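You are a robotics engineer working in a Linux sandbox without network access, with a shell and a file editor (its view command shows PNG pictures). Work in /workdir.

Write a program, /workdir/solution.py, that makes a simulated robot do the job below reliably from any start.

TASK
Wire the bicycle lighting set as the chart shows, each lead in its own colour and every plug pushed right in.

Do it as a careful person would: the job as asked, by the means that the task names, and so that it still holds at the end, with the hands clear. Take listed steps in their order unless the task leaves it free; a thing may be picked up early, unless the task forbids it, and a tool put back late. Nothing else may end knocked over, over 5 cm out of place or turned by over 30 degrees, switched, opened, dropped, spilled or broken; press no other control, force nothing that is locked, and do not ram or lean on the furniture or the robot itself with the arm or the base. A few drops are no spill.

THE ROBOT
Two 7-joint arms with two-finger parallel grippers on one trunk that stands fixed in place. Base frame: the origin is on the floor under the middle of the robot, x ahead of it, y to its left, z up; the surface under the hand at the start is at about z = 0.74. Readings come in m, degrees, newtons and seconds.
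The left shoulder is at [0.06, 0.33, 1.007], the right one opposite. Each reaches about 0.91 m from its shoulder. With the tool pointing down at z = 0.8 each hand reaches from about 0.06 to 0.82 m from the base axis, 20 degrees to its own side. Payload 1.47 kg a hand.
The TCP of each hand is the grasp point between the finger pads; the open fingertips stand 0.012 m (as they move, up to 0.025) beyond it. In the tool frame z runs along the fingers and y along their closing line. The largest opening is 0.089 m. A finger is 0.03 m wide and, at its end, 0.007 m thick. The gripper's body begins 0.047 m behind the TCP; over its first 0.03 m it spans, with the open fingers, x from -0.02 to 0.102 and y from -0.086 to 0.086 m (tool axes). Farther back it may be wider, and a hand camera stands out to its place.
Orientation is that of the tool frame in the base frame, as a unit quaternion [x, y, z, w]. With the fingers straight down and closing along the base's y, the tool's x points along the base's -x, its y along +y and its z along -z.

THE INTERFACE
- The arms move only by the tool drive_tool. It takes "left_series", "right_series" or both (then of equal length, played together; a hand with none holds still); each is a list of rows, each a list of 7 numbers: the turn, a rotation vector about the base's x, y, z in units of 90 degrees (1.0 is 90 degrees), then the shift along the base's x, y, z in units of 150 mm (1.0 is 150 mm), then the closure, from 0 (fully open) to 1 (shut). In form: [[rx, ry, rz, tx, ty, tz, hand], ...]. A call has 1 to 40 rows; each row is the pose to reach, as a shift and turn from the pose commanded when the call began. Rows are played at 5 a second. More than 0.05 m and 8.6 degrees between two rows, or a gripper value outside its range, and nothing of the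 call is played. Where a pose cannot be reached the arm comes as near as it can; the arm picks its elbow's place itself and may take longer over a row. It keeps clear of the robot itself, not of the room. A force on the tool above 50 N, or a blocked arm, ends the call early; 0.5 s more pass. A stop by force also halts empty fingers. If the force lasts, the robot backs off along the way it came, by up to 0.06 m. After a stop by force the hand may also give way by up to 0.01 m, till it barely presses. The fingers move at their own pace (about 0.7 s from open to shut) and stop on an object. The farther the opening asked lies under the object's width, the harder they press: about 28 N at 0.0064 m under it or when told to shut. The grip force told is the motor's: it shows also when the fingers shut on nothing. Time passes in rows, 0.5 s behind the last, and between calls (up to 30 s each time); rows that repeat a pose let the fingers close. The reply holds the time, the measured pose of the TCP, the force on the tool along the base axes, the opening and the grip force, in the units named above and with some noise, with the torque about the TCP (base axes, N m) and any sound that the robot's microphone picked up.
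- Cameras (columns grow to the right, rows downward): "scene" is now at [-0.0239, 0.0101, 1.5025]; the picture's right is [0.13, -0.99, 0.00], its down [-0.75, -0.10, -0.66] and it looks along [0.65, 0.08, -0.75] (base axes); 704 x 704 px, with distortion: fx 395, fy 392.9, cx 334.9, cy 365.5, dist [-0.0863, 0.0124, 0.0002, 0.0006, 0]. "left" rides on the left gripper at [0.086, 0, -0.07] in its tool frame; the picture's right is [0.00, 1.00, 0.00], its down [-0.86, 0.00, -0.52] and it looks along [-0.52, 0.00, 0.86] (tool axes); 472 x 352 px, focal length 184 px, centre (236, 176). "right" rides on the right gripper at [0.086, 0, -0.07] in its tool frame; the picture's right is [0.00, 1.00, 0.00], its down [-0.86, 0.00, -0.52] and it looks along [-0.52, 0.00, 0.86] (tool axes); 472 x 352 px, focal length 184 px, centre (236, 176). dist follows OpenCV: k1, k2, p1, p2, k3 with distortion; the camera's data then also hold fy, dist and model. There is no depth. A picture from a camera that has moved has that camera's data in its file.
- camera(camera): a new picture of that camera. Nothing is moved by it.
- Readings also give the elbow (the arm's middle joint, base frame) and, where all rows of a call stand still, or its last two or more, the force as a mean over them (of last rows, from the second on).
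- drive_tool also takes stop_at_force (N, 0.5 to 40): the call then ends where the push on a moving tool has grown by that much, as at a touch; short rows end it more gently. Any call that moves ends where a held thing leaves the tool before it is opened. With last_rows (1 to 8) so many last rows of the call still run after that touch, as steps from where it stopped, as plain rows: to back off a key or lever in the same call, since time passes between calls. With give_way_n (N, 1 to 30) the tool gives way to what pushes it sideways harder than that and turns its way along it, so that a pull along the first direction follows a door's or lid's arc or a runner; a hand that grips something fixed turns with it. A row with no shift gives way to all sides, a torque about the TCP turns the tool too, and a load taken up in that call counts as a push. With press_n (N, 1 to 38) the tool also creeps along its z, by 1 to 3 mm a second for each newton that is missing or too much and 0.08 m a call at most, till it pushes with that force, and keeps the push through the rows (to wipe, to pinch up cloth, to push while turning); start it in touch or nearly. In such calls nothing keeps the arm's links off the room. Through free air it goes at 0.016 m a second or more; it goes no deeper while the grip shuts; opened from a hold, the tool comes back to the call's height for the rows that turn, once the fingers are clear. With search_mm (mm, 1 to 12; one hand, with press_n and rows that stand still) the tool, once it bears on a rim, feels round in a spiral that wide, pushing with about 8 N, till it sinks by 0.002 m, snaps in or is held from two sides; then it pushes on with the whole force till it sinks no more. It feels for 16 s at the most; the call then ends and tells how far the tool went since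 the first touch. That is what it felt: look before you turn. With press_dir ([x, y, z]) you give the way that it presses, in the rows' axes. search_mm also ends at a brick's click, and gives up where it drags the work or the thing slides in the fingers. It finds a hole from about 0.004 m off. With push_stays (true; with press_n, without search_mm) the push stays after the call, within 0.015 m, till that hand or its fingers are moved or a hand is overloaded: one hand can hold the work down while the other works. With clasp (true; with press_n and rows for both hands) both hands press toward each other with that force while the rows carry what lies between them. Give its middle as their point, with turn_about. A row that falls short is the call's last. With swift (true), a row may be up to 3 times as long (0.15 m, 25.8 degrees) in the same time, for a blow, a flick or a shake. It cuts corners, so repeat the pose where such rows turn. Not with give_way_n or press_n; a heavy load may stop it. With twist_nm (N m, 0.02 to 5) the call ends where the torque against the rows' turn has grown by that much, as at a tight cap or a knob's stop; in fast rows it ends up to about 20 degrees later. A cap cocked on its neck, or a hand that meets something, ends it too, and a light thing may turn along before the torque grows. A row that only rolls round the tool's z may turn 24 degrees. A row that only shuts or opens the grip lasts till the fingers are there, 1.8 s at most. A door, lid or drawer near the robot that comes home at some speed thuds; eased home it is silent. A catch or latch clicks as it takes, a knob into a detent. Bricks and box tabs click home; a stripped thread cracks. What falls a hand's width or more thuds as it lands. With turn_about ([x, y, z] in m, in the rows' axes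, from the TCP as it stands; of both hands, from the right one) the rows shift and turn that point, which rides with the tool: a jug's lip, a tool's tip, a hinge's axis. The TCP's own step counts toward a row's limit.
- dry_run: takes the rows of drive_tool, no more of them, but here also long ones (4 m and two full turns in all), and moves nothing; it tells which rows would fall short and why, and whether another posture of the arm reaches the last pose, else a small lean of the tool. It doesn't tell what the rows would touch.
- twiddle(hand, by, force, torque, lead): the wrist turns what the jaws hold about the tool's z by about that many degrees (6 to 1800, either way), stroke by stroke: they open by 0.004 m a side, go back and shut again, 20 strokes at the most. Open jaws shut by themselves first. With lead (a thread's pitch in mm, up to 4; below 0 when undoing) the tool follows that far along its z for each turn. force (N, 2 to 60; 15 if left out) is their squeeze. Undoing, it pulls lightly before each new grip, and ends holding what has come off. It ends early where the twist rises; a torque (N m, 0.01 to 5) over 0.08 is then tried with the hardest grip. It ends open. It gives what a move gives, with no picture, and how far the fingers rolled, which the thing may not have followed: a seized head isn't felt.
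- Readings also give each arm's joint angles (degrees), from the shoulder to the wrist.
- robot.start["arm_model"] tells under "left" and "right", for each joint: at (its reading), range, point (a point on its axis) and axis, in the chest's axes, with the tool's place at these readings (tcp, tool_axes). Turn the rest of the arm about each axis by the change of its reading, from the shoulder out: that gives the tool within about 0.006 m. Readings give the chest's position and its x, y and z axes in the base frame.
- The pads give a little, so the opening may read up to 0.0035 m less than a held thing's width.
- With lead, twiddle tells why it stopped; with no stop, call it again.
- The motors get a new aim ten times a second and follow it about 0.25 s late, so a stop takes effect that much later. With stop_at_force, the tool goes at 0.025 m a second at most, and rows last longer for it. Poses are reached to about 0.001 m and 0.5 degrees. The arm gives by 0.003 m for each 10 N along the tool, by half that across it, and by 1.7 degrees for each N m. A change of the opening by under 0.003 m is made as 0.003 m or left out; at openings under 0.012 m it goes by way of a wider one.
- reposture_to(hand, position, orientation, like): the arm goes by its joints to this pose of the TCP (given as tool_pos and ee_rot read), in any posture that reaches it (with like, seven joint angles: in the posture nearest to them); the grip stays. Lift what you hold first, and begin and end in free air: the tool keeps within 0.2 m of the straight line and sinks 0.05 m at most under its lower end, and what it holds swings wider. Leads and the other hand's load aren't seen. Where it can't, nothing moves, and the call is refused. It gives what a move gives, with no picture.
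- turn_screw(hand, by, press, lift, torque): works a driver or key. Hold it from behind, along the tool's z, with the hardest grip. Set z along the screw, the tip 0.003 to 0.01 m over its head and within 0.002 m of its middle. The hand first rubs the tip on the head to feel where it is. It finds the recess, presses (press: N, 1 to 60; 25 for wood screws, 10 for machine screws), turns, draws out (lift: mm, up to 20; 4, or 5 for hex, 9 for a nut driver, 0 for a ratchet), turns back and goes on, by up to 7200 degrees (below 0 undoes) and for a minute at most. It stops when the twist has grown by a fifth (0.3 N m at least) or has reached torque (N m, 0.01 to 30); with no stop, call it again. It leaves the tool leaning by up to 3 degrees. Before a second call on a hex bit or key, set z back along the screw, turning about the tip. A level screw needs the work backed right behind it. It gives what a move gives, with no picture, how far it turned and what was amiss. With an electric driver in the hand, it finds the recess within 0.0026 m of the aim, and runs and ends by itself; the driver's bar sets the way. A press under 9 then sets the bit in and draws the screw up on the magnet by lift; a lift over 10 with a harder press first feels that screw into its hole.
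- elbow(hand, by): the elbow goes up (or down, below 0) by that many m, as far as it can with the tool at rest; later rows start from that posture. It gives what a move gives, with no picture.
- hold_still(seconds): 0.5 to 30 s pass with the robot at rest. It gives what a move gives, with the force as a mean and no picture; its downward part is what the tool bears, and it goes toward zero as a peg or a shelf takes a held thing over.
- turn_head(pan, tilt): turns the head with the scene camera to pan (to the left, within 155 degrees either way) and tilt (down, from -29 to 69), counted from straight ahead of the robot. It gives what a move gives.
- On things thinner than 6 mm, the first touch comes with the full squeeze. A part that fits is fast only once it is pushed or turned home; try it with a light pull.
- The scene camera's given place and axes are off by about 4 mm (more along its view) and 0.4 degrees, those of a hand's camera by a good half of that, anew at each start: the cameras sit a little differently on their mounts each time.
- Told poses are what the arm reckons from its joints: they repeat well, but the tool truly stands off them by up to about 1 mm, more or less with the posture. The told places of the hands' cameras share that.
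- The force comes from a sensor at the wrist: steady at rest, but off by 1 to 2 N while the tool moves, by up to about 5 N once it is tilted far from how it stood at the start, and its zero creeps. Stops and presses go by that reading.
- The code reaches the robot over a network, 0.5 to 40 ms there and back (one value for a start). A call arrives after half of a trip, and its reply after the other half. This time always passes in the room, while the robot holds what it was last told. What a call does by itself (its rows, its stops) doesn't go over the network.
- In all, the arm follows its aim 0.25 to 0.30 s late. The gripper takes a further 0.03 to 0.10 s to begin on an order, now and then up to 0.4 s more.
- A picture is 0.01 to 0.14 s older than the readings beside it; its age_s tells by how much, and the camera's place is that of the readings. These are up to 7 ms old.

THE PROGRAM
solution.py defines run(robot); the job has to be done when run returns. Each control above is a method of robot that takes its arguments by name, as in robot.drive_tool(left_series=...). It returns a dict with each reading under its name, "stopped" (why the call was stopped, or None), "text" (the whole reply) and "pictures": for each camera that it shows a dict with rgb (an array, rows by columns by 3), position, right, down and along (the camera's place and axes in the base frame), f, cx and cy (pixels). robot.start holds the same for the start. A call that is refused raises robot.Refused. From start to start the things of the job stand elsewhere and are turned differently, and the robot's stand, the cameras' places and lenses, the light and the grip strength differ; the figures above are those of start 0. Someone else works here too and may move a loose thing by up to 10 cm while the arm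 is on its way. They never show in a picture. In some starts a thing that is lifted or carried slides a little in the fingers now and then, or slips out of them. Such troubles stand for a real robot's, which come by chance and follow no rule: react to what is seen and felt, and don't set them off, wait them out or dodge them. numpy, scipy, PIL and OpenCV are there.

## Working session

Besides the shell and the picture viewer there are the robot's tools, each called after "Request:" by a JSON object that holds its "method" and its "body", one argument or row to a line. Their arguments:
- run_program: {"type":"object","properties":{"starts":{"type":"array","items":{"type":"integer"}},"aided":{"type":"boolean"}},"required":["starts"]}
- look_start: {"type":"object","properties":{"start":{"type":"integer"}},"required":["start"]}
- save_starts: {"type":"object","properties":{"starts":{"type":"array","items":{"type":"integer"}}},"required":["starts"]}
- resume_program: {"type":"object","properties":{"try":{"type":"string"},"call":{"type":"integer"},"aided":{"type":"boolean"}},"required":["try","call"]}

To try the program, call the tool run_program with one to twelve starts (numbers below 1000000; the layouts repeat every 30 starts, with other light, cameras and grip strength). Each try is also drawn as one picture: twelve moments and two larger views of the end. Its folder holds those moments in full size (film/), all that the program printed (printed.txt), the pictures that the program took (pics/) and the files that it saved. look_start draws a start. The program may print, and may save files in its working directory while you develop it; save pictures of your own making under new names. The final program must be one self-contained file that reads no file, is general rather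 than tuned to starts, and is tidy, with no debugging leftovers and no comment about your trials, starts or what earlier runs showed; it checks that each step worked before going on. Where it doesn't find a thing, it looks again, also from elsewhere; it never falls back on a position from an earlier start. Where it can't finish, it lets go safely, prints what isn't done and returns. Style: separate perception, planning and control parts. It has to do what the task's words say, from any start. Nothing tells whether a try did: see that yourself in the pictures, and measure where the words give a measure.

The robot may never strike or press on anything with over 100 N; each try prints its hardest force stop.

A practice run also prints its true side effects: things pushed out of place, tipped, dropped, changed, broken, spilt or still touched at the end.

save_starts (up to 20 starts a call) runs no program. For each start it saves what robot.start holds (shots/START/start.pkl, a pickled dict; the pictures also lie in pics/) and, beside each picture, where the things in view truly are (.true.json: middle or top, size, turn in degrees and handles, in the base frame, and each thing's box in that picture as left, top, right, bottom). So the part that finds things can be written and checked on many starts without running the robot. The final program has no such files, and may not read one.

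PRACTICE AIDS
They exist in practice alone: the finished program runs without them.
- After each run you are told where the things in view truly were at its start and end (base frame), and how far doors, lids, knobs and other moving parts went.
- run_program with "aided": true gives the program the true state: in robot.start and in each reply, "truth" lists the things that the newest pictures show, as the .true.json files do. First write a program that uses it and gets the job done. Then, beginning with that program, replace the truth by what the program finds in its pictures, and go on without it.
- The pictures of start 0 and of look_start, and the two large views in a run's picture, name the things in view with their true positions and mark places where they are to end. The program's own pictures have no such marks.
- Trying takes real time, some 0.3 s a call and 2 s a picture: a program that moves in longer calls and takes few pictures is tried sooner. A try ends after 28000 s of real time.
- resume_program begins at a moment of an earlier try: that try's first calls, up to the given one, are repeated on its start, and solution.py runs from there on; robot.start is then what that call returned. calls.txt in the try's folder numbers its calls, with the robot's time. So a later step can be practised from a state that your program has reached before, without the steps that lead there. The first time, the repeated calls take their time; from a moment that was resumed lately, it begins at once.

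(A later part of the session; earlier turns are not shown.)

Request:
{"method": "run_program", "body": {
  "starts": [0,12,22,3,1,2,4,5],
  "aided": true
}}

```text
start 0: the program ran to its end; ended at 1094 s after 544 calls; force stops 0; side effects: none; picture: runs/010_start0/film.png
truly, at the start (base frame, m): red lead middle [0.422, 0.095, 0.744]; red plug middle [0.532, 0.159, 0.746], turned -74.0 degrees; red plug middle [0.551, 0.096, 0.746], turned -77.0 degrees; green lead middle [0.417, -0.306, 0.743]; green plug middle [0.529, -0.244, 0.746], turned -76.0 degrees; green plug middle [0.545, -0.308, 0.746], turned -76.0 degrees; white lead middle [0.371, 0.432, 0.743]; white plug middle [0.499, 0.432, 0.746], turned -105.0 degrees; white plug middle [0.482, 0.368, 0.746], turned -105.0 degrees; yellow lead middle [0.373, 0.048, 0.743]; yellow plug middle [0.498, 0.021, 0.747], turned -114.0 degrees; yellow plug middle [0.469, -0.037, 0.746], turned -115.0 degrees; blue lead middle [0.325, 0.304, 0.743]; blue plug middle [0.447, 0.266, 0.746], turned -122.0 degrees; blue plug middle [0.412, 0.21, 0.746], turned -122.0 degrees; orange lead middle [0.431, -0.051, 0.744]
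truly, at the end (base frame, m): red lead middle [0.487, 0.268, 0.757]; red plug middle [0.595, 0.4, 0.779], turned -90.0 degrees; red plug middle [0.595, 0.135, 0.779], turned -90.0 degrees; green lead middle [0.481, 0.187, 0.763]; green plug middle [0.595, 0.305, 0.78], turned -90.0 degrees; green plug middle [0.594, 0.067, 0.781], turned -90.0 degrees; white lead middle [0.473, 0.158, 0.759]; white plug middle [0.595, 0.101, 0.779], turned 90.0 degrees; white plug middle [0.595, 0.21, 0.779], turned 90.0 degrees; yellow lead middle [0.473, -0.051, 0.758]; yellow plug middle [0.594, -0.001, 0.78], turned -90.0 degrees; yellow plug middle [0.595, -0.11, 0.78], turned -90.0 degrees; blue lead middle [0.485, -0.089, 0.768]; blue plug middle [0.595, 0.033, 0.779], turned -10.0 degrees; blue plug middle [0.595, -0.205, 0.78], turned -90.0 degrees; orange lead middle [0.487, -0.168, 0.758]
4 setbacks; ["#186 trying again: the right arm can't carry the blue lead t", '#217 trying again: something lies in the way of the blue plu', '#257 trying again: something lies in the way of the blue plu'] ['#544 all leads are in'] calls 544 real 1499 sim 1094.1

start 12: the program ran to its end; ended at 2075 s after 1040 calls; force stops 0; side effects: none; picture: runs/010_start12/film.png
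truly, at the start (base frame, m): red lead middle [0.499, 0.048, 0.747]; red plug middle [0.601, 0.122, 0.746], turned -66.0 degrees; red plug middle [0.628, 0.062, 0.746], turned -66.0 degrees; green lead middle [0.436, -0.336, 0.743]; green plug middle [0.564, -0.341, 0.746], turned -107.0 degrees; green plug middle [0.545, -0.404, 0.746], turned -107.0 degrees; white lead middle [0.476, 0.384, 0.743]; white plug middle [0.595, 0.431, 0.746], turned -83.0 degrees; white plug middle [0.603, 0.366, 0.746], turned -83.0 degrees; yellow lead middle [0.521, -0.011, 0.743]; yellow plug middle [0.645, -0.045, 0.746], turned -120.0 degrees; yellow plug middle [0.612, -0.102, 0.746], turned -120.0 degrees; blue lead middle [0.405, 0.16, 0.742]; blue plug middle [0.533, 0.156, 0.746], turned -107.0 degrees; blue plug middle [0.514, 0.092, 0.746], turned -107.0 degrees; orange lead middle [0.521, -0.198, 0.743]
truly, at the end (base frame, m): red lead middle [0.587, 0.221, 0.76]; red plug middle [0.695, 0.35, 0.78], turned -90.0 degrees; red plug middle [0.695, 0.085, 0.78], turned -91.0 degrees; green lead middle [0.625, 0.12, 0.777]; green plug middle [0.694, 0.255, 0.78], turned -89.0 degrees; green plug middle [0.695, 0.017, 0.78], turned -116.0 degrees; white lead middle [0.573, 0.112, 0.758]; white plug middle [0.695, 0.16, 0.78], turned -90.0 degrees; white plug middle [0.695, 0.051, 0.78], turned -90.0 degrees; yellow lead middle [0.575, -0.109, 0.755]; yellow plug middle [0.695, -0.051, 0.78], turned -90.0 degrees; yellow plug middle [0.695, -0.16, 0.78], turned -90.0 degrees; blue lead middle [0.584, -0.132, 0.759]; blue plug middle [0.695, -0.017, 0.78], turned -90.0 degrees; blue plug middle [0.695, -0.255, 0.78], turned -91.0 degrees; orange lead middle [0.59,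 -0.206, 0.768]
34 setbacks; ['#959 trying again: something lies in the way of the green pl', '#971 trying again: something lies close to the green cord', '#983 trying again: something lies close to the green cord'] ['#1040 all leads are in'] calls 1040 real 2590 sim 2075.0

start 22: the program ran to its end; ended at 920 s after 466 calls; force stops 0; side effects: none; picture: runs/010_start22/film.png
truly, at the start (base frame, m): red lead middle [0.448, -0.005, 0.744]; red plug middle [0.575, 0.004, 0.746], turned -99.0 degrees; red plug middle [0.564, -0.061, 0.746], turned -99.0 degrees; green lead middle [0.428, -0.457, 0.743]; green plug middle [0.556, -0.47, 0.746], turned -110.0 degrees; green plug middle [0.533, -0.532, 0.746], turned -110.0 degrees; white lead middle [0.387, 0.313, 0.743]; white plug middle [0.515, 0.299, 0.746], turned -111.0 degrees; white plug middle [0.491, 0.237, 0.746], turned -111.0 degrees; yellow lead middle [0.426, -0.166, 0.743]; yellow plug middle [0.542, -0.112, 0.746], turned -80.0 degrees; yellow plug middle [0.554, -0.177, 0.746], turned -80.0 degrees; blue lead middle [0.418, 0.051, 0.743]; blue plug middle [0.534, 0.107, 0.746], turned -79.0 degrees; blue plug middle [0.546, 0.042, 0.747], turned -79.0 degrees; orange lead middle [0.473, -0.342, 0.743]
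truly, at the end (base frame, m): red lead middle [0.537, 0.118, 0.758]; red plug middle [0.645, 0.25, 0.78], turned -90.0 degrees; red plug middle [0.645, -0.015, 0.78], turned -91.0 degrees; green lead middle [0.533, 0.033, 0.762]; green plug middle [0.645, 0.155, 0.78], turned -90.0 degrees; green plug middle [0.645, -0.083, 0.78], turned -90.0 degrees; white lead middle [0.523, 0.009, 0.757]; white plug middle [0.645, 0.06, 0.78], turned -90.0 degrees; white plug middle [0.645, -0.049, 0.78], turned -90.0 degrees; yellow lead middle [0.527, -0.226, 0.757]; yellow plug middle [0.645, -0.151, 0.78], turned -90.0 degrees; yellow plug middle [0.645, -0.26, 0.78], turned -90.0 degrees; blue lead middle [0.532, -0.235, 0.761]; blue plug middle [0.645, -0.117, 0.78], turned -90.0 degrees; blue plug middle [0.645, -0.355, 0.78], turned -90.0 degrees; orange lead middle [0.537, -0.318, 0.759]
2 setbacks; ['#378 trying again: something lies in the way of the green pl', '#409 trying again: something lies in the way of the green pl'] ['#466 all leads are in'] calls 466 real 1202 sim 919.8

start 3: the program ran to its end; ended at 1027 s after 497 calls; force stops 0; side effects: none; picture: runs/010_start3/film.png
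truly, at the start (base frame, m): red lead middle [0.434, -0.004, 0.743]; red plug middle [0.547, 0.026, 0.746], turned -75.0 degrees; red plug middle [0.565, -0.038, 0.746], turned -75.0 degrees; green lead middle [0.416, -0.475, 0.743]; green plug middle [0.531, -0.419, 0.746], turned -79.0 degrees; green plug middle [0.544, -0.483, 0.746], turned -79.0 degrees; white lead middle [0.445, 0.389, 0.743]; white plug middle [0.572, 0.372, 0.746], turned -112.0 degrees; white plug middle [0.547, 0.311, 0.746], turned -112.0 degrees; yellow lead middle [0.35, -0.08, 0.743]; yellow plug middle [0.478, -0.069, 0.746], turned -100.0 degrees; yellow plug middle [0.466, -0.134, 0.746], turned -100.0 degrees; blue lead middle [0.431, 0.171, 0.743]; blue plug middle [0.557, 0.147, 0.746], turned -115.0 degrees; blue plug middle [0.529, 0.088, 0.746], turned -115.0 degrees; orange lead middle [0.41, -0.321, 0.743]
truly, at the end (base frame, m): red lead middle [0.489, 0.178, 0.758]; red plug middle [0.595, 0.3, 0.78], turned -90.0 degrees; red plug middle [0.595, 0.035, 0.78], turned -90.0 degrees; green lead middle [0.482, 0.088, 0.762]; green plug middle [0.595, 0.205, 0.78], turned -90.0 degrees; green plug middle [0.595, -0.033, 0.78], turned -90.0 degrees; white lead middle [0.473, 0.06, 0.758]; white plug middle [0.595, 0.11, 0.78], turned -90.0 degrees; white plug middle [0.595, 0.001, 0.78], turned -90.0 degrees; yellow lead middle [0.474, -0.158, 0.757]; yellow plug middle [0.595, -0.101, 0.78], turned -90.0 degrees; yellow plug middle [0.595, -0.21, 0.779], turned -90.0 degrees; blue lead middle [0.482, -0.183, 0.761]; blue plug middle [0.595, -0.067, 0.78], turned -90.0 degrees; blue plug middle [0.595, -0.305, 0.78], turned -91.0 degrees; orange lead middle [0.49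, -0.26, 0.76]
2 setbacks; ['#70 trying again: something lies in the way of the yellow pl', '#153 trying again: something lies in the way of the orange p'] ['#497 all leads are in'] calls 497 real 1350 sim 1027.1

start 1: the program ran to its end; ended at 1121 s after 559 calls; force stops 0; side effects: none; picture: runs/010_start1/film.png
truly, at the start (base frame, m): red lead middle [0.387, 0.078, 0.743]; red plug middle [0.549, 0.094, 0.746], turned -84.0 degrees; red plug middle [0.458, -0.006, 0.746], turned -112.0 degrees; green lead middle [0.491, -0.306, 0.743]; green plug middle [0.618, -0.292, 0.746], turned -99.0 degrees; green plug middle [0.608, -0.357, 0.746], turned -99.0 degrees; white lead middle [0.393, 0.37, 0.743]; white plug middle [0.517, 0.399, 0.746], turned -92.0 degrees; white plug middle [0.515, 0.333, 0.746], turned -92.0 degrees; yellow lead middle [0.433, -0.051, 0.743]; yellow plug middle [0.564, -0.045, 0.746], turned -98.0 degrees; yellow plug middle [0.546, -0.107, 0.746], turned -107.0 degrees; blue lead middle [0.43, 0.216, 0.743]; blue plug middle [0.558, 0.207, 0.746], turned -109.0 degrees; blue plug middle [0.537, 0.145, 0.746], turned -109.0 degrees; orange lead middle [0.445, -0.173, 0.743]
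truly, at the end (base frame, m): red lead middle [0.537, 0.218, 0.758]; red plug middle [0.645, 0.35, 0.78], turned -89.0 degrees; red plug middle [0.645, 0.085, 0.78], turned -91.0 degrees; green lead middle [0.532, 0.133, 0.762]; green plug middle [0.645, 0.255, 0.78], turned -90.0 degrees; green plug middle [0.645, 0.017, 0.78], turned -90.0 degrees; white lead middle [0.523, 0.107, 0.757]; white plug middle [0.645, 0.16, 0.779], turned -90.0 degrees; white plug middle [0.645, 0.051, 0.78], turned -90.0 degrees; yellow lead middle [0.524, -0.101, 0.757]; yellow plug middle [0.645, -0.051, 0.78], turned -90.0 degrees; yellow plug middle [0.645, -0.16, 0.779], turned -90.0 degrees; blue lead middle [0.532, -0.134, 0.761]; blue plug middle [0.645, -0.017, 0.78], turned -89.0 degrees; blue plug middle [0.645, -0.255, 0.78], turned -90.0 degrees; orange lead middle [0.537, -0.216, 0.759]
5 setbacks; ["#408 trying again: the left arm can't carry the green lead t", "#416 trying again: the left arm can't carry the green lead t", '#447 trying again: something lies in the way of the green pl'] ['#559 all leads are in'] calls 559 real 1489 sim 1120.8

start 2: the program ran to its end; ended at 2015 s after 1094 calls; force stops 0; side effects: yellow lead is still touched; picture: runs/010_start2/film.png
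truly, at the start (base frame, m): red lead middle [0.401, 0.014, 0.743]; red plug middle [0.497, 0.102, 0.746], turned -61.0 degrees; red plug middle [0.524, 0.042, 0.746], turned -63.0 degrees; green lead middle [0.403, -0.3, 0.743]; green plug middle [0.531, -0.305, 0.746], turned -107.0 degrees; green plug middle [0.511, -0.368, 0.746], turned -107.0 degrees; white lead middle [0.364, 0.399, 0.743]; white plug middle [0.49, 0.42, 0.746], turned -95.0 degrees; white plug middle [0.484, 0.354, 0.746], turned -95.0 degrees; yellow lead middle [0.405, -0.108, 0.744]; yellow plug middle [0.524, -0.064, 0.746], turned -83.0 degrees; yellow plug middle [0.534, -0.129, 0.746], turned -88.0 degrees; blue lead middle [0.359, 0.142, 0.743]; blue plug middle [0.446, 0.236, 0.746], turned -58.0 degrees; blue plug middle [0.481, 0.18, 0.746], turned -58.0 degrees; orange lead middle [0.383, -0.165, 0.744]
truly, at the end (base frame, m): red lead middle [0.487, 0.217, 0.758]; red plug middle [0.595, 0.35, 0.78], turned -90.0 degrees; red plug middle [0.595, 0.085, 0.78], turned -91.0 degrees; green lead middle [0.482, 0.135, 0.761]; green plug middle [0.595, 0.255, 0.779], turned -90.0 degrees; green plug middle [0.595, 0.017, 0.78], turned -90.0 degrees; white lead middle [0.474, 0.112, 0.757]; white plug middle [0.595, 0.16, 0.78], turned -90.0 degrees; white plug middle [0.595, 0.051, 0.78], turned -90.0 degrees; yellow lead middle [0.434, -0.148, 0.772]; yellow plug middle [0.423, -0.096, 0.749], turned -150.0 degrees; yellow plug middle [0.594, -0.16, 0.78], turned -90.0 degrees; blue lead middle [0.482, -0.138, 0.759]; blue plug middle [0.595, -0.017, 0.78], turned -89.0 degrees; orange lead middle [0.487, -0.217, 0.759]; orange plug middle [0.595, -0.085, 0.78], turned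 -89.0 degrees
50 setbacks; ['#1070 trying again: something lies close to the yellow cord', '#1082 trying again: something lies close to the yellow cord', "#1094 trying again: the yellow cord isn't where it was seen"] ['#1094 not done: yellow'] calls 1094 real 2400 sim 2015.0

start 4: the program ran to its end; ended at 1549 s after 813 calls; force stops 1, the hardest at 57 N; side effects: none; picture: runs/010_start4/film.png
truly, at the start (base frame, m): red lead middle [0.526, 0.076, 0.744]; red plug middle [0.626, 0.155, 0.746], turned -66.0 degrees; red plug middle [0.654, 0.095, 0.746], turned -69.0 degrees; green lead middle [0.485, -0.321, 0.743]; green plug middle [0.595, -0.257, 0.746], turned -75.0 degrees; green plug middle [0.613, -0.32, 0.746], turned -75.0 degrees; white lead middle [0.403, 0.367, 0.742]; white plug middle [0.519, 0.42, 0.746], turned -81.0 degrees; white plug middle [0.53, 0.355, 0.746], turned -81.0 degrees; yellow lead middle [0.542, 0.009, 0.744]; yellow plug middle [0.665, -0.03, 0.746], turned -123.0 degrees; yellow plug middle [0.629, -0.085, 0.746], turned -123.0 degrees; blue lead middle [0.499, 0.274, 0.743]; blue plug middle [0.62, 0.316, 0.746], turned -85.0 degrees; blue plug middle [0.625, 0.251, 0.746], turned -85.0 degrees; orange lead middle [0.474, -0.175, 0.743]
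truly, at the end (base frame, m): red lead middle [0.676, 0.228, 0.817]; red plug middle [0.692, 0.399, 0.78], turned -87.0 degrees; red plug middle [0.695, 0.135, 0.78], turned -112.0 degrees; green lead middle [0.586, 0.176, 0.765]; green plug middle [0.695, 0.305, 0.78], turned -89.0 degrees; green plug middle [0.695, 0.067, 0.78], turned -143.0 degrees; white lead middle [0.573, 0.159, 0.757]; white plug middle [0.695, 0.21, 0.78], turned -90.0 degrees; white plug middle [0.695, 0.101, 0.78], turned -90.0 degrees; yellow lead middle [0.573, -0.057, 0.757]; yellow plug middle [0.695, -0.001, 0.78], turned -90.0 degrees; yellow plug middle [0.695, -0.11, 0.78], turned -90.0 degrees; blue lead middle [0.582, -0.088, 0.761]; blue plug middle [0.695, 0.033, 0.78], turned -89.0 degrees; blue plug middle [0.695, -0.205, 0.78], turned -90.0 degrees; orange lead middle [0.587, -0.168, 0.759]
20 setbacks; ['#706 trying again: something lies close to the red cord', '#718 trying again: something lies close to the red cord', "#734 trying again: the left hand didn't get through (stopped"] ['#813 all leads are in'] calls 813 real 1973 sim 1548.8

start 5: the program ran to its end; ended at 18 s after 10 calls; force stops 0; side effects: none; picture: runs/010_start5/film.png
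truly, at the start (base frame, m): red lead middle [0.477, -0.014, 0.743]; red plug middle [0.595, 0.036, 0.746], turned -82.0 degrees; red plug middle [0.605, -0.029, 0.746], turned -82.0 degrees; green lead middle [0.467, -0.504, 0.743]; green plug middle [0.576, -0.437, 0.746], turned -73.0 degrees; green plug middle [0.595, -0.5, 0.746], turned -73.0 degrees; white lead middle [0.387, 0.302, 0.743]; white plug middle [0.508, 0.258, 0.746], turned -125.0 degrees; white plug middle [0.47, 0.204, 0.746], turned -125.0 degrees; yellow lead middle [0.472, -0.141, 0.743]; yellow plug middle [0.6, -0.149, 0.746], turned -109.0 degrees; yellow plug middle [0.579, -0.212, 0.746], turned -109.0 degrees; blue lead middle [0.389, 0.059, 0.744]; blue plug middle [0.504, 0.139, 0.746], turned -69.0 degrees; blue plug middle [0.51, 0.058, 0.747], turned -69.0 degrees; orange lead middle [0.47, -0.333, 0.743]
truly, at the end (base frame, m): red lead middle [0.477, -0.014, 0.743]; red plug middle [0.595, 0.036, 0.746], turned -82.0 degrees; red plug middle [0.605, -0.029, 0.746], turned -82.0 degrees; green lead middle [0.467, -0.504, 0.743]; green plug middle [0.576, -0.437, 0.746], turned -73.0 degrees; green plug middle [0.595, -0.5, 0.746], turned -73.0 degrees; white lead middle [0.387, 0.302, 0.743]; white plug middle [0.508, 0.258, 0.746], turned -125.0 degrees; white plug middle [0.47, 0.204, 0.746], turned -125.0 degrees; yellow lead middle [0.472, -0.141, 0.743]; yellow plug middle [0.6, -0.149, 0.746], turned -109.0 degrees; yellow plug middle [0.579, -0.212, 0.746], turned -109.0 degrees; blue lead middle [0.389, 0.059, 0.744]; blue plug middle [0.504, 0.139, 0.746], turned -69.0 degrees; blue plug middle [0.51, 0.058, 0.747], turned -69.0 degrees; orange lead middle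 [0.47, -0.333, 0.743]
0 setbacks; [] ['#10 not done: all leads'] calls 10 real 30 sim 18.1
```

```bash
cd /workdir && ls && wc -l src/*.py && cat src/a_head.py && cat runs/010_start5/dbg.txt | tail -40; cat runs/010_start5/printed.txt | tail
```

```text
__pycache__
build.sh
dev.py
dev_trace.py
devio.py
devlib.py
exp.py
geo1.py
geo2.py
kin.py
mont.py
pics
runs
scenes.py
shots
show.py
sol.py
solution.py
src
start0
stats.py
t1.py
t2.py
t3.py
t4.py
t5.py
t6.py
t7.py
t8.py
t_board.py
t_cal.py
t_chart.py
t_col.py
tile.py
v
  142 src/a_head.py
  613 src/b_perc.py
  424 src/c_plan.py
  163 src/d_ctrl.py
  287 src/e_job.py
 1629 total
"""Wire the bicycle lighting set as its chart shows.

The robot reads the chart and the labels, measures the sockets with its hand
cameras, and then takes the leads plug by plug: look, grip, carry, push home,
check.  Lengths are in metres, angles in degrees, forces in newtons.
"""
import itertools
from dataclasses import dataclass, replace
from functools import cached_property

import cv2
import numpy as np
from PIL import Image, ImageDraw, ImageFont
from scipy.optimize import least_squares, linear_sum_assignment
from scipy.spatial.transform import Rotation

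# ============================================================================
# The parts and their measures
# ============================================================================

TABLE_Z = 0.74
TABLE_FRONT = 0.34                  # from the socket faces to the table's edge
TABLE_HALF_WIDTH = 0.60

# Sockets from left to right, as offsets from the middle of the board.
SOCKET_ALONG = np.array([350, 255, 160, 85, 51, 17, -17, -51, -85, -160, -255, -350]) / 1000
SOCKET_HEIGHT = 0.04
SWITCH_SOCKETS = (3, 4, 5, 6, 7, 8)
DEVICE_SOCKETS = (0, 1, 2, 9, 10, 11)

# A device's name in the chart, and the label on its box.
DEVICES = {"DYNAMO": "DYNAMO", "BATTERY": "BATTERY", "SPEEDOMETER": "SPEEDO",
           "FRONT LAMP": "FRONT", "HORN": "HORN", "REAR LAMP": "REAR"}

# Hue, and chroma relative to the table's brightness, of the coloured leads.
TINTS = {"red": (2, 1.0), "orange": (24, 1.3), "yellow": (49, 1.35),
         "green": (133, 0.65), "blue": (221, 1.0)}
COLOURS = (*TINTS, "white")

PLUG_HALF = np.array([0.015, 0.0065, 0.0065])       # the body's half sizes
PLUG_ROUNDING = 0.002
PLUG_TIP = 0.025                    # from the body's middle to the pin's end
PLUG_REST_Z = TABLE_Z + PLUG_HALF[2]
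# The sleeve and the start of the cord: place on the plug's axis, and radius.
PLUG_TAIL = np.array([(-0.018, 0.0041), (-0.0205, 0.0037), (-0.023, 0.0033),
                      (-0.028, 0.002), (-0.031, 0.002)])
CORD_LENGTH = 0.425
CORD_Z = TABLE_Z + 0.002
CORD_STEP = 0.006                   # between the points of a traced cord
# A lead springs back to a U.  Its left half, from the plug's middle to the bend.
HALF_LEAD = np.array([(0, 33), (-48, 34), (-71, 37), (-117, 49), (-141, 52), (-164, 50),
                      (-186, 40), (-201, 23), (-206, 8)]) / 1000


def wrap(angle):
    return (angle + 180) % 360 - 180


def unit(vectors):
    return vectors / np.maximum(np.linalg.norm(vectors, axis=-1, keepdims=True), 1e-9)


def grid(*axes):
    """All combinations of the values given, one to a row."""
    return np.stack(np.meshgrid(*axes, indexing="ij"), -1).reshape(-1, len(axes))


def bearing(vectors):
    return np.degrees(np.arctan2(vectors[..., 1], vectors[..., 0]))


def cross(u, v):
    """The upward part of the cross product."""
    return u[..., 0] * v[..., 1] - u[..., 1] * v[..., 0]


def heading_axes(yaw, pitch):
    """Forward, left and up (as rows) of something with this heading and nose-up tilt."""
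    yaw, pitch = np.broadcast_arrays(np.radians(yaw), np.radians(pitch))
    cy, sy, cp, sp = np.cos(yaw), np.sin(yaw), np.cos(pitch), np.sin(pitch)
    return np.stack([np.stack([cy * cp, sy * cp, sp], -1),
                     np.stack([-sy, cy, 0 * cy], -1),
                     np.stack([-cy * sp, -sy * sp, cp], -1)], -2)


@dataclass(frozen=True)
class Pose:
    """Where a plug's middle, or a hand's TCP, is and how it is turned."""
    x: float
    y: float
    z: float
    yaw: float
    pitch: float = 0.0

    @property
    def position(self):
        return np.array([self.x, self.y, self.z])

    @property
    def numbers(self):
        return np.array([self.x, self.y, self.z, self.yaw, self.pitch])

    @property
    def axes(self):
        return heading_axes(self.yaw, self.pitch)

    def shifted(self, ahead=0.0, left=0.0, up=0.0):
        """Moved level along and across its heading, and straight up."""
        step = np.array([ahead, left, up]) @ heading_axes(self.yaw, 0)
        return Pose(*(self.position + step), self.yaw, self.pitch)

    def distance(self, other):
        return float(np.hypot(self.x - other.x, self.y - other.y))


def turned_round(pose):
    return replace(pose, yaw=wrap(pose.yaw + 180), pitch=-pose.pitch)


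@dataclass(frozen=True)
class Board:
    """The middle of the line of socket faces, and the way that plugs go in."""
    x: float
    y: float
    yaw: float

    def point(self, depth, along, height):
        """Depth runs into the board, along to its left, height up from the table."""
        local = np.stack(np.broadcast_arrays(depth, along, height), -1)
        return local @ heading_axes(self.yaw, 0) + (self.x, self.y, TABLE_Z)

    def local(self, points):
        return (points - np.array([self.x, self.y, TABLE_Z])) @ heading_axes(self.yaw, 0).T

    def pose(self, depth, along, height, turn=0.0, pitch=0.0):
        return Pose(*self.point(depth, along, height), self.yaw + turn, pitch)

    def seat(self, socket):
        """The pose of a plug that is right in."""
        return self.pose(-PLUG_HALF[0], SOCKET_ALONG[socket], SOCKET_HEIGHT)


  #1 t3 turn_ r  p [407.7, -219.2, 1056.2] F [0.0, -0.1, 0.0] w 88.9 J [78, -35, -45, 123, -139]  
  #2 t6 repos l {'like': [-75, -7, 40, 123, 5, 63, -153]} p [439.9, 600.4, 960.0] F [0.1, 0.1, 0.1] w 88.9 J [-70, -5, 35, 124, -150]  
  #3 t10 repos r {'like': [-75, -7, 40, 123, 5, 63, -153]} p [439.7, -599.9, 959.9] F [0.0, 0.1, -0.5] w 88.9 J [-68, -5, 33, 124, -149]  
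  #4 cam scene
  #5 t12 turn_ r  p [440.0, -599.6, 960.1] F [0.0, 0.3, -0.4] w 88.9 J [-68, -5, 33, 124, -149]  
  #6 cam scene
  #7 t15 turn_ r  p [440.0, -599.6, 960.1] F [0.1, 0.0, -0.5] w 88.9 J [-68, -5, 33, 124, -149]  
  #8 cam scene
  #9 t18 turn_ r  p [440.0, -599.6, 960.1] F [0.0, 0.0, -0.4] w 88.9 J [-68, -5, 33, 124, -149]  
  #10 cam scene
>>> stopped: the board and its chart couldn't be made out
let_go []
>>> not done: all leads
0 setbacks; [] ['#10 not done: all leads'] calls 10 real 30 sim 18.1
```

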